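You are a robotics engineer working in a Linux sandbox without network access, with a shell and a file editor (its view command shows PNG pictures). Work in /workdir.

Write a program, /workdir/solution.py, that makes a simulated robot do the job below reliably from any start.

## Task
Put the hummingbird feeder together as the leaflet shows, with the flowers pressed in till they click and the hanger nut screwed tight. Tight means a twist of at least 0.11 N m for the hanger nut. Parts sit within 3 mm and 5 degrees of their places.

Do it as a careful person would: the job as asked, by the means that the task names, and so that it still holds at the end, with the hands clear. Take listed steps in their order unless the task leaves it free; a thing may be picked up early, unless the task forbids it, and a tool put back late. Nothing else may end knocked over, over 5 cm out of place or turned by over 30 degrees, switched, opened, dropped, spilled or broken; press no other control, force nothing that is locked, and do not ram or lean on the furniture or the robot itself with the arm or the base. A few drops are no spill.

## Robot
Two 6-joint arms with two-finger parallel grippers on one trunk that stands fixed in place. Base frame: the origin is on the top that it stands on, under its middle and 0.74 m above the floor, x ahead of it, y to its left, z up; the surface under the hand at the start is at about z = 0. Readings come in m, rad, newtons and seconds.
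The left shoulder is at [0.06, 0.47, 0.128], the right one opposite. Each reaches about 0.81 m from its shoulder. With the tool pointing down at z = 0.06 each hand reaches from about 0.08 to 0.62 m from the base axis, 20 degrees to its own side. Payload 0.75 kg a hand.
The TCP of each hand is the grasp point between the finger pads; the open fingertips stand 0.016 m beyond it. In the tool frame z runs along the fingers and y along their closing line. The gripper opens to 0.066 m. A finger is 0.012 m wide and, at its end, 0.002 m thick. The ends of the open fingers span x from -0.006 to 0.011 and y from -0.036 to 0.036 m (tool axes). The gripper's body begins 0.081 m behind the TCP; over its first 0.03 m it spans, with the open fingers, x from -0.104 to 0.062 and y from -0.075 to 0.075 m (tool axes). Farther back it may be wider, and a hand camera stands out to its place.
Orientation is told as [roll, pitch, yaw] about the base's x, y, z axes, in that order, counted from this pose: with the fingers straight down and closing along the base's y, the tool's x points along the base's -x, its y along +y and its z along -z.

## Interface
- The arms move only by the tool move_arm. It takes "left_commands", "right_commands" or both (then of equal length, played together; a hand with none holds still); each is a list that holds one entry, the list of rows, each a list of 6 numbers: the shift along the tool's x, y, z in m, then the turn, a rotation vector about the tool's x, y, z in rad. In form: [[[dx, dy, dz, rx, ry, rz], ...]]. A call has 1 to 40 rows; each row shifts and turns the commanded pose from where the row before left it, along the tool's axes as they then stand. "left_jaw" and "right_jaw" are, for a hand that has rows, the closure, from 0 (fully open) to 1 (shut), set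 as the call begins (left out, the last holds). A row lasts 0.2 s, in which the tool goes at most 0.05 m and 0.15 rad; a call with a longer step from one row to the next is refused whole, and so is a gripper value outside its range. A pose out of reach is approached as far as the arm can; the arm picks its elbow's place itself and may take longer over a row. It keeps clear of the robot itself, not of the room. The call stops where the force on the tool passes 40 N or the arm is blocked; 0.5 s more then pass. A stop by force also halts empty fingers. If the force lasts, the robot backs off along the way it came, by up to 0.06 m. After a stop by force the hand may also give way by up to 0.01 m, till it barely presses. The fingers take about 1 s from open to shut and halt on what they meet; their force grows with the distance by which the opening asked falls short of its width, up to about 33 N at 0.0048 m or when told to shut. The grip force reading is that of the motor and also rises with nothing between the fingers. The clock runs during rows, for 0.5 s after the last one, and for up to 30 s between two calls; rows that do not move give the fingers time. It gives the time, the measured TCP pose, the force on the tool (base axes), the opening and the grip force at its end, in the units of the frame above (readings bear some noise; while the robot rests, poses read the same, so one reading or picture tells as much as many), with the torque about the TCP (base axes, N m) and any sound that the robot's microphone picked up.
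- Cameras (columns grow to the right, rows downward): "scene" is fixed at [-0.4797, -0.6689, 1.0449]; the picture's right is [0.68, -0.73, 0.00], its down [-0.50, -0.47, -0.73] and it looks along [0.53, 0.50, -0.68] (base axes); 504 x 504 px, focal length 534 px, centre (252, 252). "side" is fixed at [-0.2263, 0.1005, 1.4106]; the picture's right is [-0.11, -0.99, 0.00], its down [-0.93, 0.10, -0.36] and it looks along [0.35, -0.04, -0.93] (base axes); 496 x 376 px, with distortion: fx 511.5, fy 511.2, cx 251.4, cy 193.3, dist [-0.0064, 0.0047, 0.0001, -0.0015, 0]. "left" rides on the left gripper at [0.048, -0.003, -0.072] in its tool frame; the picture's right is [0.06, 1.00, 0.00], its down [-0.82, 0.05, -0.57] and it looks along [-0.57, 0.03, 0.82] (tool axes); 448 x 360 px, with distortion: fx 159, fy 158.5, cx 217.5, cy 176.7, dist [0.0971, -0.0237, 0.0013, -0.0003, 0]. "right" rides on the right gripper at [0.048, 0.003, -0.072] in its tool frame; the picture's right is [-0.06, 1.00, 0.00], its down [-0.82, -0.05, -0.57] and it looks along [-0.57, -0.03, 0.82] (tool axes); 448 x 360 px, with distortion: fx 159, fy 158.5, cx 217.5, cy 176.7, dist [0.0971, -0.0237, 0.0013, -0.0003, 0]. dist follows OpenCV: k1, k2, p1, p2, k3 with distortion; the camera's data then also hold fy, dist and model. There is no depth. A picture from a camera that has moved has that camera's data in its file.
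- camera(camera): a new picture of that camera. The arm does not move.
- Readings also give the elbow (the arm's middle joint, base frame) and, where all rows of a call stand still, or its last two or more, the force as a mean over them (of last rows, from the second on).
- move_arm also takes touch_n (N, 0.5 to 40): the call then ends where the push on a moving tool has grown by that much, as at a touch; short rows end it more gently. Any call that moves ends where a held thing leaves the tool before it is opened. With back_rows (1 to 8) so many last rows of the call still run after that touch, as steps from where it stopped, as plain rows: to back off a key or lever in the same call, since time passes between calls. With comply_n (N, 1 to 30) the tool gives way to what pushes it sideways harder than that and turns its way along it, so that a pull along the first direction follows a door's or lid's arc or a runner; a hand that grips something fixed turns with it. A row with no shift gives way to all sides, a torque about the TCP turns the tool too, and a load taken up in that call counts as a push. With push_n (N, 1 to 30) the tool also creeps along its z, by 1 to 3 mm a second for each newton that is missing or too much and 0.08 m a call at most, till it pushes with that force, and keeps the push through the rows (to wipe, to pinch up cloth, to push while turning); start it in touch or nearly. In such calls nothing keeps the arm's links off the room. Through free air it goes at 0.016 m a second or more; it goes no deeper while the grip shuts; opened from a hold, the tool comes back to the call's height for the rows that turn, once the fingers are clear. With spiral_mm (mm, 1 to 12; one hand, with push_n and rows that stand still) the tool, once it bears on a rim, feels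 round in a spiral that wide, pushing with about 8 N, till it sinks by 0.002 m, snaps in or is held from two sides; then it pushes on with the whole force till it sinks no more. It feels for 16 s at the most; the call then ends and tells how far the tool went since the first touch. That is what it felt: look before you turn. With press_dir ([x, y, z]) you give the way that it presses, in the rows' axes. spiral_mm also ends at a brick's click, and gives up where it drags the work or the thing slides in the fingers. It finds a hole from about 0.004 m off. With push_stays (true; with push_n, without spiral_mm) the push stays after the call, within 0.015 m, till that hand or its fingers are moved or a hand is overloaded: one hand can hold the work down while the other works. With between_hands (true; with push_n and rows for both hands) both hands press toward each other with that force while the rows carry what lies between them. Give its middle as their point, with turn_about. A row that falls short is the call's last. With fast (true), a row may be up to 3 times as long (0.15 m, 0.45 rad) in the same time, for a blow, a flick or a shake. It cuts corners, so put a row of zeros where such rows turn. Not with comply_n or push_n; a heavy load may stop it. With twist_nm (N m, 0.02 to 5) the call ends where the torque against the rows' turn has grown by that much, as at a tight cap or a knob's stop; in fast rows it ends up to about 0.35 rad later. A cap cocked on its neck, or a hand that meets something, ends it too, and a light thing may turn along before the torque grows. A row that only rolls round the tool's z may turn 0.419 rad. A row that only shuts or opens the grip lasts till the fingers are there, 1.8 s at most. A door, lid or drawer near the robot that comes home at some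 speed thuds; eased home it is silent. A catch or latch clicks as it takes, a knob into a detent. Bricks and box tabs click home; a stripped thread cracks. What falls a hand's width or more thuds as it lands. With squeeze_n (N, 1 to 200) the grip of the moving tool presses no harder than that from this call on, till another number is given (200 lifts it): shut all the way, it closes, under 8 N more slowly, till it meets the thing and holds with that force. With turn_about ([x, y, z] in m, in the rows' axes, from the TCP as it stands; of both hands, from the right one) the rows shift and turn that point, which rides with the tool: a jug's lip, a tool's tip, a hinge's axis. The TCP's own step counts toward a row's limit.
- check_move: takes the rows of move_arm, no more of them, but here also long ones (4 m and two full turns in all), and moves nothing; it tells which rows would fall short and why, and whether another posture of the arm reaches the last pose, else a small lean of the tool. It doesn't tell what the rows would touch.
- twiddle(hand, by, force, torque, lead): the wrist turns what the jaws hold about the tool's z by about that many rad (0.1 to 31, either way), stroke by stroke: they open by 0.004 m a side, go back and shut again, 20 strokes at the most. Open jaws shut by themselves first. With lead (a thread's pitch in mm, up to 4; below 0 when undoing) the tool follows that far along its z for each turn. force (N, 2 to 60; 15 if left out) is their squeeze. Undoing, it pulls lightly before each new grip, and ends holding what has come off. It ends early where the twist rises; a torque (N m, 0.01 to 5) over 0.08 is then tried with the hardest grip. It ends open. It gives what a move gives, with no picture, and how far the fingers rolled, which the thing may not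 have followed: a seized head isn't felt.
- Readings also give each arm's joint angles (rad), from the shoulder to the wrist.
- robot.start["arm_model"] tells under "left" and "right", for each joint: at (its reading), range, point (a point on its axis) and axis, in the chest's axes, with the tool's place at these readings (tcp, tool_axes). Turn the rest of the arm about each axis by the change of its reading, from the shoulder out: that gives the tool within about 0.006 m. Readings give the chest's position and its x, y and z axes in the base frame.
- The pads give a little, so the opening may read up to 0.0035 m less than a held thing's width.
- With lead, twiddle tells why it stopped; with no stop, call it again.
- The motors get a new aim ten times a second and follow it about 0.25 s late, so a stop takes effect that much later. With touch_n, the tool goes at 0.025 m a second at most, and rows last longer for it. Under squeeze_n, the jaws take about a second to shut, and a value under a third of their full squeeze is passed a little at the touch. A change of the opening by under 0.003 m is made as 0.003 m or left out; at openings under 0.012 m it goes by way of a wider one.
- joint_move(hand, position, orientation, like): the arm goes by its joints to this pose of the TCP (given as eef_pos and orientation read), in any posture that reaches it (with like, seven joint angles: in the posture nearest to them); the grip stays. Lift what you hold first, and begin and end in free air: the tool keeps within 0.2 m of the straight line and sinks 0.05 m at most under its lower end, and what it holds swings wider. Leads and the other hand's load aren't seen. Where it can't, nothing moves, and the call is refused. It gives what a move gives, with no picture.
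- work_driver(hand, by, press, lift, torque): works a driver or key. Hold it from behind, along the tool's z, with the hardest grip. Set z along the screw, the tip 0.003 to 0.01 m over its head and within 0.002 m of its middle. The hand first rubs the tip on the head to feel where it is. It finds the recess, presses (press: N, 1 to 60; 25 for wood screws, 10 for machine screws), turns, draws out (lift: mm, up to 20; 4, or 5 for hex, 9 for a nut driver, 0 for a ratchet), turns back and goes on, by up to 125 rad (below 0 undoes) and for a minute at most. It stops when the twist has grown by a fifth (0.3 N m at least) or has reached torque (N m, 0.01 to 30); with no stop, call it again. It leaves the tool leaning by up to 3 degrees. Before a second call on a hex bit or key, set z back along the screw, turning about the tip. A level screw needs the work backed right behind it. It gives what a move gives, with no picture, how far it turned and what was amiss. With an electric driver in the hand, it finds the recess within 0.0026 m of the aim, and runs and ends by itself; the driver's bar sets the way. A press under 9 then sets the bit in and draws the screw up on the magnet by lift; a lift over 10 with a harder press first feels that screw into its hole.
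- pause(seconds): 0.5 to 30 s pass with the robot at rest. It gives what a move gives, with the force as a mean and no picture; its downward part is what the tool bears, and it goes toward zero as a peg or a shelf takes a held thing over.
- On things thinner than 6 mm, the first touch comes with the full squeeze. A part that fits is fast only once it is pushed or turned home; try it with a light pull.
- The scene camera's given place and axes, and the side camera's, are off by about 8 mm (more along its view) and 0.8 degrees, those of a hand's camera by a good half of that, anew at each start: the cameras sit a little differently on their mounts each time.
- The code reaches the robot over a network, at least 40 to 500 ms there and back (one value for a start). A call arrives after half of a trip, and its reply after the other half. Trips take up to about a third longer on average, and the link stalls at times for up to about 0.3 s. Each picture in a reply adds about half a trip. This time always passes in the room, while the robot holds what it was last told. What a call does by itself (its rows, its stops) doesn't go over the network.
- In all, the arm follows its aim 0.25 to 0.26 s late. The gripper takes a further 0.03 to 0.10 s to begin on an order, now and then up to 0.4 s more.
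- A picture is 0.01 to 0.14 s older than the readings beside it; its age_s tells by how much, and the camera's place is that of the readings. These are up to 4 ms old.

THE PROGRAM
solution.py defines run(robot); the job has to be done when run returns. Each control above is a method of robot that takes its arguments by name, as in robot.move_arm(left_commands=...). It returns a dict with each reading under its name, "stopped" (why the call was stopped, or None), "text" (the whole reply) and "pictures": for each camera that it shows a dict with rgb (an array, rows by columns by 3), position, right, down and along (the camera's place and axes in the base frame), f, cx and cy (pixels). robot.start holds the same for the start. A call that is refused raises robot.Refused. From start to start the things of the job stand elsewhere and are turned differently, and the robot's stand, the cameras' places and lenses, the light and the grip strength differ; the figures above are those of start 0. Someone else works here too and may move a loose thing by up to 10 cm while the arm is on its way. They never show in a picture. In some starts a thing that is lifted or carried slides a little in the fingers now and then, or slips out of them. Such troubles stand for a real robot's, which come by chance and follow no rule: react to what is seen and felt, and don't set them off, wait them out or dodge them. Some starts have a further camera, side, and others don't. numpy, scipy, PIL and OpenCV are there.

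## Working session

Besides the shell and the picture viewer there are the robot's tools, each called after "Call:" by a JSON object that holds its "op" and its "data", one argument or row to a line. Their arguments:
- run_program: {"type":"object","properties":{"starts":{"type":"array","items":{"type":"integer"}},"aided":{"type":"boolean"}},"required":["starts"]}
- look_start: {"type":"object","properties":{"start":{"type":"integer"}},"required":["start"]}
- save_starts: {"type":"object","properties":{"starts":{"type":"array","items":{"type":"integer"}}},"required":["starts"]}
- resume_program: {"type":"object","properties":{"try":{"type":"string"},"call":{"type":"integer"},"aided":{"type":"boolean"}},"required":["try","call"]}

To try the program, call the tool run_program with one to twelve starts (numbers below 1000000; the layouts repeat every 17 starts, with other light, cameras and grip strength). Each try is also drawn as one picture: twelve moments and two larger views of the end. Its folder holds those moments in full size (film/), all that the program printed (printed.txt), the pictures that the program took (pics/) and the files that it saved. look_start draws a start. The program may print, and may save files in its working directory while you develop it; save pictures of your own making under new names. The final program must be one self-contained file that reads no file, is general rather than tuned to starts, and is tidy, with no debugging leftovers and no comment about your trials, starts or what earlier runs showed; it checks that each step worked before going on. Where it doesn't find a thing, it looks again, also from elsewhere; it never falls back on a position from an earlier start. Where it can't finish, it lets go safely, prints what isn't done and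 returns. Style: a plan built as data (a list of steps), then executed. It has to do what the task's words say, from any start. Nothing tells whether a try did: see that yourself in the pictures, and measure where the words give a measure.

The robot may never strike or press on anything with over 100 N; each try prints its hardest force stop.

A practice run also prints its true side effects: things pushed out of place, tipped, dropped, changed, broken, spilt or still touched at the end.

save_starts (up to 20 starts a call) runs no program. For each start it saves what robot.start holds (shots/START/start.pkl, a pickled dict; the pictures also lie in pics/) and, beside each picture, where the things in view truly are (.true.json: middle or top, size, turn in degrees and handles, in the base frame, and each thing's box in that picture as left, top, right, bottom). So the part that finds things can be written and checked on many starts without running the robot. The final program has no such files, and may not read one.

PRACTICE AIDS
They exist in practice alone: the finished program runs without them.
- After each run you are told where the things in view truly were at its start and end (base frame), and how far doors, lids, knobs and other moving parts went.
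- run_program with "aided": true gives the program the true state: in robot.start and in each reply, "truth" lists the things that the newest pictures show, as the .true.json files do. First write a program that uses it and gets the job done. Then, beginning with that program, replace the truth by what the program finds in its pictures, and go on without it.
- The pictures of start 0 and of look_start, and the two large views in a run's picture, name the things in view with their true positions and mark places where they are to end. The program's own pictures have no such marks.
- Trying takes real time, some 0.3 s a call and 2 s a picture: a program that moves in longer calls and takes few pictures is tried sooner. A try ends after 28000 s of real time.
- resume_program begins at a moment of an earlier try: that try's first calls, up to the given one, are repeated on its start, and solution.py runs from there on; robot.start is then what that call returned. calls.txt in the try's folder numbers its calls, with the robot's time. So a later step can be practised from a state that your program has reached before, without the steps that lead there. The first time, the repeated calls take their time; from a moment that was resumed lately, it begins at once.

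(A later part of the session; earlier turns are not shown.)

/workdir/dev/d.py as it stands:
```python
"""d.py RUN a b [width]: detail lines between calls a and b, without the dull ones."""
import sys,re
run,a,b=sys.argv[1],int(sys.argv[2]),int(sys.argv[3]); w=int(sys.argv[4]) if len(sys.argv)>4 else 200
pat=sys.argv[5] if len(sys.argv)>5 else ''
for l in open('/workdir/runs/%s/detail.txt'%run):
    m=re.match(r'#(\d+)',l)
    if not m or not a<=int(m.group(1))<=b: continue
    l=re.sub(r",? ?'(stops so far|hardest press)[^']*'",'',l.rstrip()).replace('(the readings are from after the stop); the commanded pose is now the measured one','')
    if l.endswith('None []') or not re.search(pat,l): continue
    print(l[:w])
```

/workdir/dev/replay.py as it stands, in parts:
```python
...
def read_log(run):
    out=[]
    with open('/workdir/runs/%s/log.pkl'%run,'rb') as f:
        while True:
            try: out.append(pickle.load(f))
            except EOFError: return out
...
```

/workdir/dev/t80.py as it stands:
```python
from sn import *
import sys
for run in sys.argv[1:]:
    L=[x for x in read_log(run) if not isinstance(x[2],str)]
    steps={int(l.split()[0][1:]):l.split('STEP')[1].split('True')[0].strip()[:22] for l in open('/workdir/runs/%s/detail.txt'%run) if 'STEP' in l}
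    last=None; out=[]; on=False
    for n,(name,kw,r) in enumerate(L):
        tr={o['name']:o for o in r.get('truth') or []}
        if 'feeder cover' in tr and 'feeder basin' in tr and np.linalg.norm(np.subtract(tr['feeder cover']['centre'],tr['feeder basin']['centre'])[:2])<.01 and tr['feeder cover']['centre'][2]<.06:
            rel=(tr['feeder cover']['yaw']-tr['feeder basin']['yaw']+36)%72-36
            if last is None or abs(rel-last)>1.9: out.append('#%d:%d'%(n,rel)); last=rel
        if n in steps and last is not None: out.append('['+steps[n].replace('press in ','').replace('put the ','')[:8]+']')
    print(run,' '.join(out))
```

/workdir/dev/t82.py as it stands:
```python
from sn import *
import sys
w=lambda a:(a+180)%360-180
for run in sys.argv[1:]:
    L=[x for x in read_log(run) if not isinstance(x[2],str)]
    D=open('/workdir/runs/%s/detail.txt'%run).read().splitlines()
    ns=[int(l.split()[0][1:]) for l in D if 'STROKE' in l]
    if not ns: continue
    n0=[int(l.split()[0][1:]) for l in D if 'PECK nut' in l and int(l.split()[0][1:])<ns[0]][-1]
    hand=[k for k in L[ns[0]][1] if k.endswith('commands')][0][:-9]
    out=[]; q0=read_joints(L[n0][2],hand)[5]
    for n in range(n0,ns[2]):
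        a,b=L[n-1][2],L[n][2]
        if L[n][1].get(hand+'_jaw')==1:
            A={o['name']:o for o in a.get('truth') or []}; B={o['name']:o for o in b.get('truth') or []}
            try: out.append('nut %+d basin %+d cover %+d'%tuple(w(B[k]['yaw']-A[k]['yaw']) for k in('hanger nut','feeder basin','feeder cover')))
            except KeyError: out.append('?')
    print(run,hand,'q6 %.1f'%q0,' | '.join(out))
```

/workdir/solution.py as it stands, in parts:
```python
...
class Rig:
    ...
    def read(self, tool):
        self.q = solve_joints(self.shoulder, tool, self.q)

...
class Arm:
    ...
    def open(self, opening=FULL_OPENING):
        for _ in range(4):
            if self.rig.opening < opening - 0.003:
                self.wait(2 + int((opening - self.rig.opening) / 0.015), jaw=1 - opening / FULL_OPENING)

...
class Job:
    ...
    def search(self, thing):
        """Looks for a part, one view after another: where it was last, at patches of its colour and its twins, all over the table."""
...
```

Call:
{"op": "run_program", "data": {
  "starts": [145,146,147,148,149,150,151,152,153,154,155,157],
  "aided": true
}}

```text
start 145: the program ran to its end; ended at 1225 s after 791 calls; force stops 0; side effects: none; picture: runs/050_start145/film.png
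truly, at the start (base frame, m): feeder basin middle [0.376, 0.133, 0.097], turned -90.0 degrees; feeder cover middle [0.228, 0.368, 0.014], turned 97.0 degrees; nectar tube middle [0.314, 0.544, 0.043], turned 180.0 degrees; tube stopper middle [0.363, 0.353, 0.009], turned -120.0 degrees; rain shade middle [0.53, -0.181, 0.021], turned -76.0 degrees; ant moat middle [0.507, -0.013, 0.011], turned -151.0 degrees; feeding flower middle [0.161, 0.04, 0.013], turned -85.0 degrees; feeding flower middle [0.261, -0.27, 0.013], turned -178.0 degrees; feeding flower middle [0.434, -0.028, 0.013], turned 174.0 degrees; feeding flower middle [0.153, -0.241, 0.013], turned 106.0 degrees; feeding flower middle [0.224, 0.093, 0.013], turned 57.0 degrees; hanger nut middle [0.429, -0.347, 0.014], turned -44.0 degrees; flower rack middle [0.227, -0.123, 0.011], turned -102.0 degrees; leaflet middle [0.657, 0.338, 0.133], turned -89.0 degrees
truly, at the end (base frame, m): feeder basin middle [0.371, 0.128, 0.097], turned -20.0 degrees; feeder cover middle [0.369, 0.128, 0.032], turned -168.0 degrees; nectar tube middle [0.369, 0.129, 0.073], turned -17.0 degrees; tube stopper middle [0.369, 0.129, 0.117], turned -95.0 degrees; rain shade middle [0.37, 0.129, 0.139], turned -75.0 degrees; ant moat middle [0.369, 0.129, 0.171], turned -153.0 degrees; feeding flower middle [0.389, 0.172, 0.033], turned 41.0 degrees; feeding flower middle [0.417, 0.123, 0.033], turned -110.0 degrees; feeding flower middle [0.379, 0.081, 0.033], turned -52.0 degrees; feeding flower middle [0.328, 0.104, 0.033], turned -54.0 degrees; feeding flower middle [0.333, 0.16, 0.033], turned 136.0 degrees; hanger nut middle [0.37, 0.129, 0.2], turned 122.0 degrees
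The feeder is put together.

start 146: the program ran to its end; ended at 1266 s after 905 calls; force stops 0; side effects: none; picture: runs/050_start146/film.png
truly, at the start (base frame, m): feeder basin middle [0.351, 0.037, 0.097], turned -99.0 degrees; feeder cover middle [0.224, 0.286, 0.014], turned -3.0 degrees; nectar tube middle [0.475, 0.333, 0.043], turned 176.0 degrees; tube stopper middle [0.325, 0.453, 0.009], turned 12.0 degrees; rain shade middle [0.392, -0.18, 0.021], turned 95.0 degrees; ant moat middle [0.168, -0.344, 0.011], turned 53.0 degrees; feeding flower middle [0.177, 0.173, 0.013], turned 7.0 degrees; feeding flower middle [0.201, -0.414, 0.013], turned 99.0 degrees; feeding flower middle [0.209, -0.074, 0.013], turned -24.0 degrees; feeding flower middle [0.27, -0.421, 0.013], turned 92.0 degrees; feeding flower middle [0.511, -0.109, 0.013], turned -74.0 degrees; hanger nut middle [0.096, -0.282, 0.014], turned 108.0 degrees; flower rack middle [0.26, -0.185, 0.011], turned -90.0 degrees; leaflet middle [0.63, 0.159, 0.133], turned -92.0 degrees
truly, at the end (base frame, m): feeder basin middle [0.343, 0.089, 0.097], turned 74.0 degrees; feeder cover middle [0.344, 0.088, 0.032], turned -69.0 degrees; nectar tube middle [0.343, 0.088, 0.073], turned 137.0 degrees; tube stopper middle [0.343, 0.088, 0.117], turned 111.0 degrees; rain shade middle [0.343, 0.087, 0.139], turned 78.0 degrees; ant moat middle [0.343, 0.088, 0.171], turned -178.0 degrees; feeding flower middle [0.318, 0.048, 0.033], turned -171.0 degrees; feeding flower middle [0.297, 0.101, 0.033], turned -89.0 degrees; feeding flower middle [0.389, 0.105, 0.033], turned 165.0 degrees; feeding flower middle [0.374, 0.051, 0.033], turned 103.0 degrees; feeding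 flower middle [0.341, 0.136, 0.033], turned 118.0 degrees; hanger nut middle [0.342, 0.088, 0.2], turned 108.0 degrees
The feeder is put together.

start 147: the program ran to its end; ended at 1442 s after 1057 calls; force stops 0; side effects: none; picture: runs/050_start147/film.png
truly, at the start (base frame, m): feeder basin middle [0.38, 0.022, 0.097], turned -97.0 degrees; feeder cover middle [0.17, 0.227, 0.014], turned -75.0 degrees; nectar tube middle [0.37, 0.271, 0.043], turned 50.0 degrees; tube stopper middle [0.328, 0.41, 0.009], turned 77.0 degrees; rain shade middle [0.562, -0.252, 0.021], turned 12.0 degrees; ant moat middle [0.364, -0.324, 0.011], turned -164.0 degrees; feeding flower middle [0.225, 0.063, 0.013], turned -82.0 degrees; feeding flower middle [0.349, -0.201, 0.013], turned -49.0 degrees; feeding flower middle [0.187, -0.171, 0.013], turned 50.0 degrees; feeding flower middle [0.307, -0.451, 0.013], turned -21.0 degrees; feeding flower middle [0.17, -0.269, 0.009], turned -9.0 degrees; hanger nut middle [0.067, -0.282, 0.014], turned -93.0 degrees; flower rack middle [0.253, -0.206, 0.011], turned -89.0 degrees; leaflet middle [0.624, 0.231, 0.133], turned -86.0 degrees
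truly, at the end (base frame, m): feeder basin middle [0.364, 0.122, 0.097], turned 73.0 degrees; feeder cover middle [0.364, 0.122, 0.032], turned 145.0 degrees; nectar tube middle [0.364, 0.123, 0.073], turned -11.0 degrees; tube stopper middle [0.363, 0.122, 0.117], turned -36.0 degrees; rain shade middle [0.363, 0.122, 0.139], turned 30.0 degrees; ant moat middle [0.363, 0.121, 0.171], turned 2.0 degrees; feeding flower middle [0.336, 0.082, 0.033], turned 88.0 degrees; feeding flower middle [0.363, 0.17, 0.033], turned 128.0 degrees; feeding flower middle [0.409, 0.137, 0.033], turned 67.0 degrees; feeding flower middle [0.318, 0.136, 0.033], turned 20.0 degrees; feeding flower middle [0.392, 0.083, 0.033], turned -52.0 degrees; hanger nut middle [0.363, 0.121, 0.2], turned 117.0 degrees
#431 Setback: the flower doesn't go in
The feeder is put together.

start 148: the program ran to its end; ended at 1232 s after 879 calls; force stops 0; side effects: none; picture: runs/050_start148/film.png
truly, at the start (base frame, m): feeder basin middle [0.4, 0.06, 0.097], turned -104.0 degrees; feeder cover middle [0.197, 0.31, 0.014], turned -155.0 degrees; nectar tube middle [0.224, 0.071, 0.043], turned 76.0 degrees; tube stopper middle [0.363, 0.341, 0.009], turned 127.0 degrees; rain shade middle [0.415, -0.203, 0.021], turned -41.0 degrees; ant moat middle [0.313, -0.451, 0.011], turned -22.0 degrees; feeding flower middle [0.244, 0.164, 0.013], turned -105.0 degrees; feeding flower middle [0.207, -0.016, 0.013], turned 67.0 degrees; feeding flower middle [0.241, -0.43, 0.013], turned -53.0 degrees; feeding flower middle [0.467, -0.358, 0.013], turned 51.0 degrees; feeding flower middle [0.325, -0.383, 0.013], turned -2.0 degrees; hanger nut middle [0.179, -0.204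, 0.014], turned 167.0 degrees; flower rack middle [0.26, -0.185, 0.011], turned -90.0 degrees; leaflet middle [0.637, 0.261, 0.133], turned -89.0 degrees
truly, at the end (base frame, m): feeder basin middle [0.402, 0.134, 0.097], turned -145.0 degrees; feeder cover middle [0.404, 0.134, 0.032], turned -144.0 degrees; nectar tube middle [0.403, 0.134, 0.073], turned 7.0 degrees; tube stopper middle [0.403, 0.133, 0.117], turned 84.0 degrees; rain shade middle [0.402, 0.134, 0.139], turned -58.0 degrees; ant moat middle [0.402, 0.134, 0.171], turned 115.0 degrees; feeding flower middle [0.45, 0.149, 0.033], turned -116.0 degrees; feeding flower middle [0.358, 0.149, 0.033], turned -126.0 degrees; feeding flower middle [0.432, 0.095, 0.033], turned -78.0 degrees; feeding flower middle [0.375, 0.095, 0.033], turned 31.0 degrees; feeding flower middle [0.404, 0.182, 0.033], turned 172.0 degrees; hanger nut middle [0.403, 0.134, 0.2], turned 122.0 degrees
The feeder is put together.

start 149: the program ran to its end; ended at 1622 s after 928 calls; force stops 0; side effects: none; picture: runs/050_start149/film.png
truly, at the start (base frame, m): feeder basin middle [0.336, -0.05, 0.097], turned -88.0 degrees; feeder cover middle [0.241, 0.206, 0.014], turned -178.0 degrees; nectar tube middle [0.371, 0.099, 0.043], turned -129.0 degrees; tube stopper middle [0.328, 0.406, 0.009], turned -105.0 degrees; rain shade middle [0.375, -0.288, 0.021], turned -172.0 degrees; ant moat middle [0.2, -0.508, 0.011], turned 71.0 degrees; feeding flower middle [0.204, -0.391, 0.013], turned -120.0 degrees; feeding flower middle [0.175, 0.014, 0.013], turned -40.0 degrees; feeding flower middle [0.383, -0.463, 0.013], turned -60.0 degrees; feeding flower middle [0.118, -0.357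, 0.013], turned 74.0 degrees; feeding flower middle [0.269, -0.45, 0.013], turned -23.0 degrees; hanger nut middle [0.196, -0.088, 0.014], turned 96.0 degrees; leaflet middle [0.56, 0.065, 0.133], turned -89.0 degrees; flower rack middle [0.21, -0.235, 0.011], turned -90.0 degrees
truly, at the end (base frame, m): feeder basin middle [0.333, -0.075, 0.097], turned -166.0 degrees; feeder cover middle [0.335, -0.075, 0.032], turned -161.0 degrees; nectar tube middle [0.335, -0.075, 0.073], turned -145.0 degrees; tube stopper middle [0.334, -0.075, 0.117], turned 9.0 degrees; rain shade middle [0.334, -0.075, 0.139], turned 169.0 degrees; ant moat middle [0.335, -0.075, 0.171], turned -23.0 degrees; feeding flower middle [0.297, -0.104, 0.033], turned 123.0 degrees; feeding flower middle [0.383, -0.074, 0.033], turned -35.0 degrees; feeding flower middle [0.351, -0.12, 0.033], turned 171.0 degrees; feeding flower middle [0.349, -0.029, 0.033], turned 83.0 degrees; feeding flower middle [0.296, -0.047, 0.033], turned 63.0 degrees; hanger nut middle [0.334, -0.075, 0.2], turned -141.0 degrees; flower rack middle [0.21, -0.235, 0.011], turned -90.0 degrees
#547 Setback: the left arm was stopped on its way
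The feeder is put together.

start 150: the program ran to its end; ended at 1323 s after 890 calls; force stops 0; side effects: none; picture: runs/050_start150/film.png
truly, at the start (base frame, m): feeder basin middle [0.355, 0.059, 0.097], turned -90.0 degrees; feeder cover middle [0.249, 0.387, 0.014], turned -109.0 degrees; nectar tube middle [0.174, 0.105, 0.043], turned -93.0 degrees; tube stopper middle [0.174, 0.219, 0.009], turned -107.0 degrees; rain shade middle [0.414, -0.165, 0.021], turned -85.0 degrees; ant moat middle [0.443, -0.336, 0.011], turned 32.0 degrees; feeding flower middle [0.164, 0.038, 0.013], turned -19.0 degrees; feeding flower middle [0.483, -0.017, 0.013], turned -157.0 degrees; feeding flower middle [0.27, -0.357, 0.013], turned -131.0 degrees; feeding flower middle [0.367, -0.279, 0.013], turned 13.0 degrees; feeding flower middle [0.181, -0.026, 0.013], turned -131.0 degrees; hanger nut middle [0.049, -0.192, 0.014], turned -43.0 degrees; flower rack middle [0.26, -0.135, 0.011], turned -90.0 degrees; leaflet middle [0.601, 0.264, 0.133], turned -102.0 degrees
truly, at the end (base frame, m): feeder basin middle [0.358, 0.092, 0.097], turned 68.0 degrees; feeder cover middle [0.359, 0.092, 0.032], turned 65.0 degrees; nectar tube middle [0.359, 0.092, 0.073], turned -160.0 degrees; tube stopper middle [0.359, 0.091, 0.117], turned -85.0 degrees; rain shade middle [0.358, 0.091, 0.139], turned -109.0 degrees; ant moat middle [0.357, 0.091, 0.171], turned 144.0 degrees; feeding flower middle [0.406, 0.101, 0.033], turned 21.0 degrees; feeding flower middle [0.364, 0.139, 0.033], turned 37.0 degrees; feeding flower middle [0.315, 0.112, 0.033], turned 108.0 degrees; feeding flower middle [0.382, 0.05, 0.033], turned 48.0 degrees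; feeding flower middle [0.326, 0.056, 0.033], turned 35.0 degrees; hanger nut middle [0.358, 0.091, 0.2], turned 105.0 degrees
The feeder is put together.

start 151: the program ran to its end; ended at 1227 s after 919 calls; force stops 0; side effects: none; picture: runs/050_start151/film.png
truly, at the start (base frame, m): feeder basin middle [0.34, 0.127, 0.097], turned -98.0 degrees; feeder cover middle [0.372, 0.387, 0.014], turned -44.0 degrees; nectar tube middle [0.224, 0.394, 0.043], turned 136.0 degrees; tube stopper middle [0.116, 0.258, 0.009], turned 10.0 degrees; rain shade middle [0.582, -0.097, 0.021], turned 82.0 degrees; ant moat middle [0.43, -0.242, 0.011], turned 21.0 degrees; feeding flower middle [0.185, 0.149, 0.013], turned -66.0 degrees; feeding flower middle [0.167, -0.121, 0.013], turned -60.0 degrees; feeding flower middle [0.508, 0.023, 0.013], turned 10.0 degrees; feeding flower middle [0.314, -0.203, 0.013], turned -151.0 degrees; feeding flower middle [0.338, -0.143, 0.013], turned -158.0 degrees; hanger nut middle [0.101, -0.157, 0.014], turned 104.0 degrees; flower rack middle [0.26, -0.085, 0.011], turned -90.0 degrees; leaflet middle [0.613, 0.328, 0.133], turned -89.0 degrees
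truly, at the end (base frame, m): feeder basin middle [0.335, 0.134, 0.097], turned 177.0 degrees; feeder cover middle [0.337, 0.134, 0.032], turned 176.0 degrees; nectar tube middle [0.336, 0.134, 0.073], turned 142.0 degrees; tube stopper middle [0.336, 0.134, 0.117], turned 45.0 degrees; rain shade middle [0.336, 0.134, 0.139], turned 80.0 degrees; ant moat middle [0.336, 0.134, 0.171], turned -33.0 degrees; feeding flower middle [0.381, 0.116, 0.033], turned -108.0 degrees; feeding flower middle [0.29, 0.122, 0.033], turned -175.0 degrees; feeding flower middle [0.312, 0.175, 0.033], turned 17.0 degrees; feeding flower middle [0.334, 0.086, 0.033], turned 159.0 degrees; feeding flower middle [0.368, 0.171, 0.033], turned -127.0 degrees; hanger nut middle [0.336, 0.134, 0.2], turned -71.0 degrees
The feeder is put together.

start 152: the program ran to its end; ended at 1255 s after 893 calls; force stops 0; side effects: none; picture: runs/050_start152/film.png
truly, at the start (base frame, m): feeder basin middle [0.41, 0.121, 0.097], turned -94.0 degrees; feeder cover middle [0.241, 0.33, 0.014], turned 26.0 degrees; nectar tube middle [0.417, 0.279, 0.043], turned -121.0 degrees; tube stopper middle [0.442, 0.459, 0.009], turned -69.0 degrees; rain shade middle [0.5, -0.111, 0.021], turned 97.0 degrees; ant moat middle [0.14, -0.344, 0.011], turned -89.0 degrees; feeding flower middle [0.165, 0.159, 0.013], turned 173.0 degrees; feeding flower middle [0.265, 0.148, 0.013], turned -67.0 degrees; feeding flower middle [0.459, -0.265, 0.013], turned -125.0 degrees; feeding flower middle [0.277, -0.33, 0.013], turned 52.0 degrees; feeding flower middle [0.189, -0.061, 0.013], turned -173.0 degrees; hanger nut middle [0.39, -0.301, 0.014], turned -33.0 degrees;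 flower rack middle [0.26, -0.085, 0.011], turned -90.0 degrees; leaflet middle [0.629, 0.301, 0.133], turned -91.0 degrees
truly, at the end (base frame, m): feeder basin middle [0.41, 0.143, 0.097], turned -172.0 degrees; feeder cover middle [0.411, 0.142, 0.032], turned 118.0 degrees; nectar tube middle [0.411, 0.142, 0.073], turned -152.0 degrees; rain shade middle [0.411, 0.143, 0.139], turned 84.0 degrees; ant moat middle [0.411, 0.142, 0.171], turned 178.0 degrees; feeding flower middle [0.458, 0.135, 0.033], turned -141.0 degrees; feeding flower middle [0.376, 0.175, 0.033], turned -161.0 degrees; feeding flower middle [0.368, 0.119, 0.033], turned 172.0 degrees; feeding flower middle [0.419, 0.095, 0.033], turned 27.0 degrees; feeding flower middle [0.432, 0.185, 0.033], turned -127.0 degrees; hanger nut middle [0.411, 0.143, 0.2], turned 118.0 degrees
The feeder is put together.

start 153: the program ran to its end; ended at 1299 s after 930 calls; force stops 0; side effects: none; picture: runs/050_start153/film.png
truly, at the start (base frame, m): feeder basin middle [0.361, 0.018, 0.097], turned -89.0 degrees; feeder cover middle [0.385, 0.259, 0.014], turned -126.0 degrees; nectar tube middle [0.229, 0.282, 0.043], turned -33.0 degrees; tube stopper middle [0.215, 0.419, 0.009], turned 100.0 degrees; rain shade middle [0.513, -0.276, 0.021], turned 132.0 degrees; ant moat middle [0.167, -0.239, 0.011], turned 109.0 degrees; feeding flower middle [0.18, -0.147, 0.013], turned 135.0 degrees; feeding flower middle [0.17, -0.326, 0.013], turned -78.0 degrees; feeding flower middle [0.365, -0.368, 0.013], turned -115.0 degrees; feeding flower middle [0.504, -0.061, 0.013], turned -60.0 degrees; feeding flower middle [0.322, -0.294, 0.013], turned -163.0 degrees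; hanger nut middle [0.278, -0.418, 0.014], turned -64.0 degrees; flower rack middle [0.26, -0.185, 0.011], turned -90.0 degrees; leaflet middle [0.628, 0.239, 0.133], turned -93.0 degrees
truly, at the end (base frame, m): feeder basin middle [0.354, 0.102, 0.097], turned 51.0 degrees; feeder cover middle [0.353, 0.1, 0.032], turned -21.0 degrees; nectar tube middle [0.354, 0.1, 0.073], turned -19.0 degrees; tube stopper middle [0.353, 0.1, 0.117], turned -168.0 degrees; rain shade middle [0.354, 0.101, 0.139], turned 144.0 degrees; ant moat middle [0.353, 0.1, 0.171], turned -159.0 degrees; feeding flower middle [0.401, 0.098, 0.033], turned 105.0 degrees; feeding flower middle [0.316, 0.13, 0.033], turned 102.0 degrees; feeding flower middle [0.37, 0.145, 0.033], turned 117.0 degrees; feeding flower middle [0.366, 0.054, 0.033], turned -20.0 degrees; hanger nut middle [0.353, 0.101, 0.2], turned 112.0 degrees
The feeder is put together.

start 154: the program ran to its end; ended at 1271 s after 817 calls; force stops 0; side effects: none; picture: runs/050_start154/film.png
truly, at the start (base frame, m): feeder basin middle [0.355, -0.141, 0.097], turned -90.0 degrees; feeder cover middle [0.373, 0.092, 0.014], turned -126.0 degrees; nectar tube middle [0.183, 0.059, 0.043], turned -111.0 degrees; tube stopper middle [0.205, 0.238, 0.009], turned -110.0 degrees; rain shade middle [0.524, -0.349, 0.021], turned -91.0 degrees; ant moat middle [0.361, -0.496, 0.011], turned 85.0 degrees; feeding flower middle [0.172, -0.094, 0.013], turned 96.0 degrees; feeding flower middle [0.42, -0.521, 0.013], turned 0.0 degrees; feeding flower middle [0.465, -0.476, 0.013], turned 167.0 degrees; feeding flower middle [0.478, -0.231, 0.013], turned 109.0 degrees; feeding flower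 middle [0.345, -0.298, 0.013], turned -17.0 degrees; hanger nut middle [0.076, -0.239, 0.014], turned -168.0 degrees; flower rack middle [0.248, -0.341, 0.011], turned -89.0 degrees; leaflet middle [0.657, 0.032, 0.133], turned -91.0 degrees
truly, at the end (base frame, m): feeder basin middle [0.352, -0.141, 0.097], turned -95.0 degrees; feeder cover middle [0.351, -0.14, 0.032], turned -168.0 degrees; nectar tube middle [0.352, -0.139, 0.073], turned -128.0 degrees; tube stopper middle [0.352, -0.14, 0.117], turned -26.0 degrees; rain shade middle [0.352, -0.14, 0.139], turned -78.0 degrees; ant moat middle [0.352, -0.14, 0.171], turned 152.0 degrees; feeding flower middle [0.361, -0.187, 0.033], turned 67.0 degrees; feeding flower middle [0.31, -0.163, 0.033], turned 161.0 degrees; feeding flower middle [0.399, -0.145, 0.033], turned -89.0 degrees; feeding flower middle [0.316, -0.107, 0.033], turned 65.0 degrees; feeding flower middle [0.371, -0.096, 0.033], turned 15.0 degrees; hanger nut middle [0.352, -0.14, 0.2], turned -154.0 degrees; flower rack middle [0.248, -0.341, 0.011], turned -89.0 degrees
The feeder is put together.

start 155: the program ran to its end; ended at 1153 s after 891 calls; force stops 0; side effects: none; picture: runs/050_start155/film.png
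truly, at the start (base frame, m): feeder basin middle [0.287, 0.017, 0.097], turned -161.0 degrees; feeder cover middle [0.219, 0.345, 0.014], turned 105.0 degrees; nectar tube middle [0.16, 0.188, 0.043], turned -91.0 degrees; tube stopper middle [0.401, 0.265, 0.009], turned 75.0 degrees; rain shade middle [0.373, -0.202, 0.021], turned -177.0 degrees; ant moat middle [0.038, -0.301, 0.011], turned 105.0 degrees; feeding flower middle [0.302, -0.409, 0.013], turned -107.0 degrees; feeding flower middle [0.321, -0.49, 0.013], turned -35.0 degrees; feeding flower middle [0.122, -0.247, 0.013], turned -5.0 degrees; feeding flower middle [0.11, -0.328, 0.013], turned 92.0 degrees; feeding flower middle [0.251, -0.498, 0.013], turned 71.0 degrees; hanger nut middle [0.238, -0.442, 0.014], turned -28.0 degrees; flower rack middle [0.21, -0.235, 0.011], turned -90.0 degrees; leaflet middle [0.595, 0.149, 0.133], turned -87.0 degrees
truly, at the end (base frame, m): feeder basin middle [0.274, 0.049, 0.097], turned -20.0 degrees; feeder cover middle [0.273, 0.05, 0.032], turned -95.0 degrees; nectar tube middle [0.272, 0.05, 0.073], turned -71.0 degrees; tube stopper middle [0.273, 0.05, 0.117], turned 47.0 degrees; rain shade middle [0.273, 0.05, 0.139], turned 168.0 degrees; ant moat middle [0.273, 0.049, 0.171], turned 4.0 degrees; feeding flower middle [0.284, 0.003, 0.033], turned 101.0 degrees; feeding flower middle [0.232, 0.025, 0.033], turned 162.0 degrees; feeding flower middle [0.292, 0.094, 0.033], turned 79.0 degrees; feeding flower middle [0.321, 0.046, 0.033], turned 43.0 degrees; feeding flower middle [0.237, 0.081, 0.033], turned -174.0 degrees; hanger nut middle [0.273, 0.049, 0.2], turned -80.0 degrees; flower rack middle [0.21, -0.235, 0.011], turned -90.0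 degrees
The feeder is put together.

start 157: the program ran to its end; ended at 1214 s after 886 calls; force stops 0; side effects: none; picture: runs/050_start157/film.png
truly, at the start (base frame, m): feeder basin middle [0.267, 0.026, 0.097], turned -89.0 degrees; feeder cover middle [0.205, 0.286, 0.014], turned 9.0 degrees; nectar tube middle [0.226, 0.453, 0.043], turned 165.0 degrees; tube stopper middle [0.344, 0.294, 0.009], turned -90.0 degrees; rain shade middle [0.558, -0.24, 0.021], turned -175.0 degrees; ant moat middle [0.435, -0.453, 0.011], turned 94.0 degrees; feeding flower middle [0.111, -0.286, 0.013], turned -57.0 degrees; feeding flower middle [0.136, -0.054, 0.013], turned 146.0 degrees; feeding flower middle [0.257, -0.14, 0.013], turned 54.0 degrees; feeding flower middle [0.196, -0.452, 0.013], turned -114.0 degrees; feeding flower middle [0.397, -0.14, 0.013], turned -94.0 degrees; hanger nut middle [0.303, -0.381, 0.014], turned -46.0 degrees; flower rack middle [0.287, -0.223, 0.011], turned -99.0 degrees; leaflet middle [0.539, 0.147, 0.133], turned -88.0 degrees
truly, at the end (base frame, m): feeder basin middle [0.273, 0.042, 0.097], turned -166.0 degrees; feeder cover middle [0.274, 0.041, 0.032], turned 49.0 degrees; nectar tube middle [0.274, 0.042, 0.073], turned 155.0 degrees; tube stopper middle [0.274, 0.042, 0.117], turned 42.0 degrees; rain shade middle [0.274, 0.042, 0.139], turned -154.0 degrees; ant moat middle [0.274, 0.042, 0.171], turned -169.0 degrees; feeding flower middle [0.293, 0.085, 0.033], turned -17.0 degrees; feeding flower middle [0.322, 0.037, 0.033], turned 77.0 degrees; feeding flower middle [0.238, 0.073, 0.033], turned 19.0 degrees; feeding flower middle [0.285, -0.006, 0.033], turned 152.0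 degrees; feeding flower middle [0.233, 0.016, 0.033], turned -39.0 degrees; hanger nut middle [0.274, 0.042, 0.2], turned 99.0 degrees; flower rack middle [0.287, -0.223, 0.011], turned -99.0 degrees
The feeder is put together.
```

```bash
cd /workdir/dev; python3 t82.py $(ls ../runs | grep '^050'); python3 t80.py 050_start149 050_start145 050_start150 050_start155; python3 d.py 050_start149 535 560 250; python3 d.py 050_start147 340 435 200 'PECK|look|SETB' | tail -22; python3 - <<'E'
from sn import *
for run in ('050_start152','050_start153'):
    L=[x for x in read_log(run) if not isinstance(x[2],str)]
    last={}
    for n,x in enumerate(L):
        tr=x[2].get('truth') or []
        if sum('flower' in o['name'] and 'rack' not in o['name'] for o in tr)==5: last['fl']=(n,[o['centre'][2] for o in tr if 'feeding' in o['name']])
        for o in tr:
            if 'stopper' in o['name']: last['st']=(n,o['centre'])
    print(run,len(L),last)
E
```

```text
050_start145 left q6 -0.1 nut -17 basin +0 cover +0 | nut +0 basin +0 cover +0 | nut -1 basin +0 cover +0
050_start146 left q6 -2.2 nut -19 basin +0 cover +0 | nut +0 basin +0 cover +0 | nut +0 basin +0 cover +0
050_start147 left q6 0.5 nut -40 basin +0 cover -1 | nut +0 basin +0 cover +0 | nut +0 basin +0 cover +0
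050_start148 left q6 -0.3 nut -35 basin +0 cover +0 | nut -2 basin +0 cover +0 | nut +0 basin +0 cover +0
050_start149 right q6 0.7 nut +15 basin +0 cover +0 | nut +0 basin +0 cover +0 | nut +0 basin +0 cover +0
050_start150 left q6 0.0 nut -27 basin +0 cover -1 | nut +0 basin +0 cover +0 | nut -1 basin -1 cover +0
050_start151 left q6 -0.2 nut +61 basin +0 cover +0 | nut +0 basin +0 cover +0 | nut -1 basin +0 cover +0
050_start152 left q6 -2.4 nut -15 basin +0 cover +0 | nut +1 basin +0 cover +0 | nut +0 basin +0 cover +0
050_start153 left q6 0.2 nut -42 basin -2 cover -1 | nut +0 basin +0 cover +0 | nut +0 basin +0 cover +0
050_start154 right q6 0.3 nut +0 basin +0 cover +0 | nut +17 basin +0 cover +0 | nut -1 basin +0 cover +0 | nut -1 basin +0 cover +0
050_start155 left q6 1.0 nut +19 basin +0 cover +0 | nut +0 basin +0 cover +0 | nut +1 basin +1 cover +0
050_start157 left q6 -2.2 nut -37 basin -1 cover +0 | nut +0 basin +0 cover -1 | nut -1 basin +0 cover +0
050_start149 #91:2 #103:4 [cover on] [flower 1] #163:2 #167:4 #172:2 [flower 2] [flower 3] #234:4 [flower 4] [flower 5] [tube int] [stopper ] [rain sha] [move the] [ant moat] [screw th] [look the]
050_start145 #91:-2 [cover on] [flower 1] [flower 2] [flower 3] #240:-4 [flower 4] [flower 5] [tube int] [stopper ] [move the] [ant moat] [screw th] [look the]
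050_start150 #90:0 [cover on] [flower 1] #176:-2 [flower 2] #217:0 #223:-2 [flower 3] [flower 4] [flower 5] [tube int] [stopper ] [rain sha] [move the] [ant moat] [screw th] [look the]
050_start155 #89:0 [cover on] [flower 1] #159:-2 [flower 2] [flower 3] [flower 4] [flower 5] [tube int] [stopper ] [rain sha] [move the] [ant moat] [screw th] [look the]
#539 look left w49.8 nu0.90 MISS
#539 APPROACH nut@table p[231.6 123.3  13.8] tilt 87.6 az 58 spin -1.8 sup 0.90/1.00 TRUE [240, 141, 14] foot -0.003 tilt 90 left pitch 40 final False q [-0.66  0.14  2.18 -0.88  0.92 -1.08]
#546 look left w26.5 ba0.72 nu0.97 MISS  nut@left p[ 9.1  0.5 16.5] tilt 87.9 az 57 spin 2.4 sup 0.97/0.59 TRUE [239, 140, 61] foot 0.044 tilt 89
#547   t=1031.3 move_arm stopped in row 6 (left hand): the held thing left the tool; the commanded pose is now the measured one ['stopped in row 6 (left hand): the held thing left the tool; the commanded pose is now the measured one']
#547 SETBACK the left arm was stopped on its way ['screw', 'bring', 'carry', 'travel']
#553 look left w40.0 ba0.58 fl0.91 fl0.93 fl0.94 nu0.94 MISS
#557 look left w50.0 ba0.59 nu0.86 MISS
#557 APPROACH nut@table p[228.2  74.8  13.8] tilt 89.6 az -124 spin -34.8 sup 0.86/1.00 TRUE [217, 61, 14] foot -0.003 tilt 90 left pitch 36 final False q [-1.43  0.73  1.16  0.43  1.72  0.75]
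#342 look left w25.6 ba0.84 co0.83 sh0.61 fl0.87 fl0.97 fl0.95 fl0.91 fl0.90 MISS  flower@left p[-14.1  -0.2  23.8] tilt 0.8 az 37 spin 11.0 sup 0.87/0.74 TRUE [314, 59, 70] foot 0.057 tilt 1
#345 look left w25.6 ba0.85 co0.88 sh0.81 fl0.90 fl1.00 fl0.96 fl0.89 fl0.90 MISS  flower@left p[-14.2  -0.1  23.4] tilt 0.3 az 14 spin 9.7 sup 0.90/0.74 TRUE [321, 31, 59] foot 0.046 tilt 1
#349   PECK flower aim [ 0.  0. 12.] got [ 0.   0.2 10.6] False F [-1.0, 0.9, 4.7]
#354   PECK flower aim [ 0.  -1.  10.6] got [-1.4 -2.8 10.3] False F [-2.3, 4.3, 5.9]
#359   PECK flower aim [ 0.5  0.  10.6] got [-1.4  1.  10.5] False F [0.2, 2.1, 5.8]
#362 look left w25.6 ba0.83 co0.84 sh0.76 fl0.88 fl0.91 fl0.96 fl0.85 fl0.88 MISS  flower@left p[-14.3   0.   23.1] tilt 0.9 az 98 spin 8.7 sup 0.88/0.82 TRUE [321, 29, 52] foot 0.039 tilt 1
#369   PECK flower aim [ 0.5  0.  10.7] got [ 1.8 -0.3 10.7] False F [-1.8, 2.0, 5.8]
#377   PECK flower aim [ 0.   0.  10.7] got [ 1.1 -0.7 11.3] False F [-0.3, 3.9, 6.1]
#385   PECK flower aim [-0.5  1.  11.3] got [-0.8  0.9 11.3] False F [-1.6, 2.1, 5.2]
#388 look left w25.6 ba0.81 co0.89 sh0.78 fl0.84 fl0.92 fl0.92 fl0.85 fl0.85 MISS  flower@left p[-14.3   0.1  22.9] tilt 1.0 az 115 spin 7.9 sup 0.84/0.83 TRUE [321, 28, 54] foot 0.041 tilt 2
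#395   PECK flower aim [ 1.   0.5 11.3] got [ 1.   1.1 10.8] False F [0.0, 2.6, 5.1]
#402   PECK flower aim [ 1.5 -1.  11.3] got [ 2.1 -1.1 11. ] False F [-0.7, 6.5, 6.5]
#409   PECK flower aim [-0.5  1.5 11.3] got [ 0.5  2.1 11.4] False F [0.5, 3.6, 7.8]
#412 look left w25.6 ba0.82 co0.84 sh0.87 fl0.80 fl0.91 fl0.95 fl0.86 fl0.82 MISS  flower@left p[-14.3   0.1  22.7] tilt 0.6 az 152 spin 7.3 sup 0.80/0.92 TRUE [321, 31, 52] foot 0.039 tilt 2
#418   PECK flower aim [ 1.   0.5 11. ] got [ 1.3  0.9 11.1] False F [-0.1, 4.0, 5.0]
#423   PECK flower aim [ 1.  -0.5 11.1] got [ 1.2 -0.5 10.8] False F [-2.6, 5.7, 5.4]
#428   PECK flower aim [ 0.5  2.  11.1] got [ 0.4  2.6 10.9] False F [-1.0, 2.0, 6.4]
#431 look left w25.6 ba0.82 co0.83 sh0.86 fl0.79 fl0.90 fl0.95 fl0.81 fl0.90 MISS  flower@left p[-14.3   0.1  22.7] tilt 0.5 az 110 spin 6.9 sup 0.79/0.91 TRUE [322, 32, 52] foot 0.039 tilt 1
#431 SETBACK the flower doesn't go in ['plant', 'descend', 'enter']
#434 look left w25.6 ba0.82 co0.80 sh0.92 mo1.00 fl0.83 fl1.00 fl1.00 fl0.89 fl0.95 MISS  flower@left p[-14.3   0.2  22.6] tilt 0.6 az 106 spin 6.6 sup 0.83/0.82 TRUE [322, 34, 96] foot 0.083 tilt 1
050_start152 894 {'fl': (893, [0.033, 0.033, 0.033, 0.033, 0.033]), 'st': (893, [0.411, 0.143, 0.117])}
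050_start153 931 {'fl': (544, [0.033, 0.033, 0.033, 0.033, 0.033]), 'st': (930, [0.353, 0.1, 0.117])}
```

```bash
cd /workdir/dev; ls; cat build.py; python3 build.py; wc /workdir/solution.py
```

```text
aims.py
at.py
ba.py
batch.py
bfit.pkl
bfit.py
bfit2.pkl
bfit2.py
build.py
cam0.pkl
common.py
cp.bin
cp.py
cp2.bin
d.py
e.py
e1.py
exp
explib.py
final_040.py
g1.png
g2.png
g3.png
grab.py
grav.py
kfit.py
kin.py
lib.py
meas0.py
mksnaps.py
moves.py
o1.txt
o2.txt
rec.py
replay.py
rp.py
sfm.py
sheet.py
sn.py
snaps
src
src_027
src_030
src_032
src_036
src_039
src_042
src_043
src_047
src_048
src_050
src_a
st.py
sub.py
t1.py
t10.py
t11.py
t12.py
t13.py
t14.py
t15.py
t16.py
t17.py
t2.py
t20.py
t21.py
t22.py
t23.py
t24.py
t25.py
t26.py
t27.py
t28.py
t29.py
t3.py
t30.py
t31.py
t32.py
t33.py
t34.py
t35.py
t36.py
t37.py
t38.py
t39.py
t4.py
t40.py
t41.py
t42.py
t43.py
t44.py
t45.py
t46.py
t47.py
t48.py
t49.py
t5.py
t50.py
t51.py
t52.py
t53.py
t54.py
t55.py
t56.py
t57.py
t6.py
t60.py
t61.py
t62.py
t63.py
t64.py
t65.py
t66.py
t67.py
t68.py
t69.py
t7.py
t70.py
t71.py
t72.py
t73.py
t74.py
t75.py
t76.py
t77.py
t78.py
t79.py
t8.py
t80.py
t81.py
t82.py
t83.py
t9.py
viz.py
vv.py
import sys, glob, base64
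parts=[open(f).read() for f in sorted(glob.glob('/workdir/dev/src/*.py'))]
text=''.join(p.rstrip('\n')+('\n\n' if i==0 else '\n\n\n') for i,p in enumerate(parts)).rstrip('\n')+'\n'
if len(sys.argv)>1:
    text+='\n\n'+open('/workdir/dev/rec.py').read()+open('/workdir/dev/viz.py').read()
    if len(sys.argv)>2: text+='\nBLOB = base64.b64decode(%r)\n'%base64.b64encode(open(sys.argv[2],'rb').read())
    else: text+='\nBLOB = None\n'
    text+=open('/workdir/dev/exp/dbg.py').read()+open('/workdir/dev/exp/%s.py'%sys.argv[1]).read()
compile(text,'solution.py','exec')
open('/workdir/solution.py','w').write(text); print(len(text.splitlines()),'lines')
2457 lines
  2457  14938 120943 /workdir/solution.py
```

```bash
cd /workdir; cat > /tmp/lint.py <<'E'
import ast,re,sys
src=open('solution.py').read(); t=ast.parse(src)
names=[n.id for n in ast.walk(t) if isinstance(n,ast.Name) and isinstance(n.ctx,ast.Load)]
attrs=[n.attr for n in ast.walk(t) if isinstance(n,ast.Attribute) and isinstance(n.ctx,ast.Load)]
strs=[n.value for n in ast.walk(t) if isinstance(n,ast.Constant) and isinstance(n.value,str)]
used=set(names)|set(attrs)|set(strs)
for n in t.body:
    if isinstance(n,(ast.Import,ast.ImportFrom)):
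        for a in n.names:
            if (a.asname or a.name).split('.')[0] not in used: print('unused import',a.name)
    elif isinstance(n,ast.Assign):
        for x in n.targets:
            for y in ast.walk(x):
                if isinstance(y,ast.Name) and y.id not in used: print('unused const',y.id)
for n in ast.walk(t):
    if isinstance(n,(ast.FunctionDef,ast.ClassDef)) and n.name not in used and not n.name.startswith('__'): print('unused def',n.name)
    if isinstance(n,ast.FunctionDef):
        loads={y.id for y in ast.walk(n) if isinstance(y,ast.Name) and isinstance(y.ctx,ast.Load)}
        for y in ast.walk(n):
            if isinstance(y,ast.Name) and isinstance(y.ctx,ast.Store) and y.id not in loads and y.id!='_': print('unused local',n.name,y.id,y.lineno)
        for a in n.args.args:
            if a.arg not in loads and a.arg not in('self','_'): print('unused arg',n.name,a.arg)
for n in ast.walk(t):
    if isinstance(n,ast.Attribute) and isinstance(n.ctx,ast.Store) and n.attr not in attrs: print('attr stored only',n.attr,n.lineno)
for i,l in enumerate(src.splitlines(),1):
    if len(l)>120: print('long',i,len(l))
    if re.search(r'truth|debug|trial|start \d|TODO|open\(|pickle|print\(',l): print(i,l)
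E
python3 /tmp/lint.py; sed -n 1,60p solution.py
```

```text
long 189 123
long 238 121
long 290 125
long 311 124
long 350 126
long 355 121
long 357 123
long 362 126
long 371 125
long 419 129
long 424 125
long 444 131
long 479 122
long 502 129
long 508 122
long 510 124
long 539 121
655             trial = Match(self.picture, self.shape, self.pose @ pose(R=turn(2, angle)), self.prior, self.others)
656             if not trial.lay_out():
658             trial.measure(4)
659             return (trial.clear * np.exp(-(trial.offset / 2.5) ** 2))[trial.spun].sum() / max(trial.spun.sum(), 8)
long 669 127
long 672 132
long 684 137
long 685 123
long 696 128
long 731 121
long 830 123
long 928 137
long 984 131
long 992 132
long 1000 124
long 1020 133
long 1099 130
long 1125 126
long 1188 131
long 1253 121
long 1256 130
long 1260 132
long 1282 125
long 1349 121
long 1384 137
long 1451 122
long 1458 126
1472     def open(self, opening=FULL_OPENING):
long 1532 136
long 1589 124
long 1695 130
long 1731 126
long 1772 128
long 1791 121
long 1799 143
long 1815 125
long 1827 124
long 1829 122
long 1836 122
long 1840 131
long 1856 136
long 1859 133
long 1880 123
long 1886 126
long 1954 127
long 1973 134
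long 1977 122
2050         arm.open(widest_opening(Space(self.world, arm.rig, [thing]), thing.kind, T))
2081         arm.open(opening_for(thing.kind))
long 2112 124
long 2119 130
long 2181 122
long 2189 125
long 2198 122
long 2253 131
long 2276 136
long 2297 123
long 2312 123
long 2314 124
long 2320 121
2322             arm.open(opening_for('nut'))
2382                 arm.open(min(max(arm.rig.opening + 0.012, opening_for(thing.kind) if thing else 0), FULL_OPENING))
2433         print(f'Setback: {setback}')
2454             print('Not done:', '; '.join(left.name for left in PLAN[k:] if left.needed))
2457     print(f'Not seen in place: {", ".join(astray)}' if astray else 'The feeder is put together.')
"""Assembles a hummingbird feeder with two arms and their hand cameras.

Models of the parts are fitted to the hand cameras' pictures. One Kalman filter holds the parts' poses together with
the arms' errors, so every look also calibrates the arms. Grasps and paths are searched for against that model.
"""

from dataclasses import dataclass
from itertools import combinations, product
from typing import Callable

import cv2
import numpy as np
from scipy.sparse.csgraph import dijkstra
from scipy.spatial.distance import cdist
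from scipy.spatial.transform import Rotation

# ---------------------------------------------------------------- geometry

MM, DEG = 1e-3, np.pi / 180
UP = np.array([0.0, 0.0, 1.0])
COMPASS = np.array([[1.0, 0, 0], [0, 1, 0], [-1, 0, 0], [0, -1, 0]])


def unit(v):
    return v / np.maximum(np.linalg.norm(v, axis=-1, keepdims=True), 1e-12)


def wrap(angle, period=2 * np.pi):
    return (angle + period / 2) % period - period / 2


def heading(angle):
    return np.stack([np.cos(angle), np.sin(angle), np.zeros_like(angle)], -1)


def azimuth(v):
    return np.arctan2(v[..., 1], v[..., 0])


def turn(axis, angle):
    """Rotation(s) about the coordinate axis 0, 1 or 2."""
    angle = np.asarray(angle, float)
    i, j = (axis + 1) % 3, (axis + 2) % 3
    R = np.zeros(angle.shape + (3, 3))
    R[..., axis, axis] = 1
    R[..., i, i] = R[..., j, j] = np.cos(angle)
    R[..., j, i] = np.sin(angle)
    R[..., i, j] = -R[..., j, i]
    return R


def exp_rot(vector):
    return Rotation.from_rotvec(vector).as_matrix()


def log_rot(R):
    return Rotation.from_matrix(R).as_rotvec()


def swing(a, b):
```

```bash
cd /workdir/dev; wc -l src/*; cat src/90_plan.py
```

```text
    16 src/00_head.py
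   123 src/10_geometry.py
    61 src/20_kinematics.py
     9 src/29_shapes_head.py
   136 src/30_shapes_core.py
    32 src/31_shapes.py
   163 src/40_picture.py
   156 src/45_match.py
   457 src/50_world.py
   154 src/60_space.py
   226 src/70_arm.py
    81 src/75_survey.py
   276 src/80_grasps.py
   499 src/85_job.py
    60 src/90_plan.py
  2449 total
# ---------------------------------------------------------------- the plan

@dataclass
class Step:
    """Something to do, and a test of whether it is done; with no test, it is done once it has gone through."""
    name: str
    do: Callable
    done: Callable = None
    tries: int = 8
    needed: bool = True


def stacking(kind, name):
    return Step(name, lambda job: job.stack(kind), lambda job: job.world[kind].done)


PLAN = [
    Step('find the parts', Job.look_round, tries=2),
    stacking('cover', 'put the cover on the basin'),
    *[Step(f'press in flower {k} of 5', Job.plant, lambda job, k=k: job.planted() >= k) for k in range(1, 6)],
    stacking('tube', 'put the tube into the collar'),
    stacking('stopper', 'put the stopper into the tube'),
    stacking('shade', 'put the rain shade on'),
    Step('move the feeder within reach from above', Job.make_room, tries=2, needed=False),
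    stacking('moat', 'put the ant moat on'),
    Step('screw the hanger nut tight', Job.screw, lambda job: job.world['nut'].done),
    Step('look the feeder over', Job.inspect, tries=2, needed=False),
]


def attempt(action, *arguments):
    """Whether an action goes through without a setback."""
    try:
        action(*arguments)
    except Setback as setback:
        print(f'Setback: {setback}')
        return False
    return True


def carry_out(job, step):
    job.start_afresh()
    for _ in range(step.tries):
        through = attempt(step.do, job)
        if not through:
            any(attempt(job.recover) for _ in range(3))
        if step.done(job) if step.done else through:
            return True
    return False


def run(robot):
    job = Job(robot)
    for k, step in enumerate(PLAN):
        if not carry_out(job, step) and step.needed:
            attempt(job.clear_hands)
            print('Not done:', '; '.join(left.name for left in PLAN[k:] if left.needed))
            return
    astray = [thing.kind for thing in job.world.things if not (thing.sure if thing.kind == 'basin' else seated(thing))]
    print(f'Not seen in place: {", ".join(astray)}' if astray else 'The feeder is put together.')
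```

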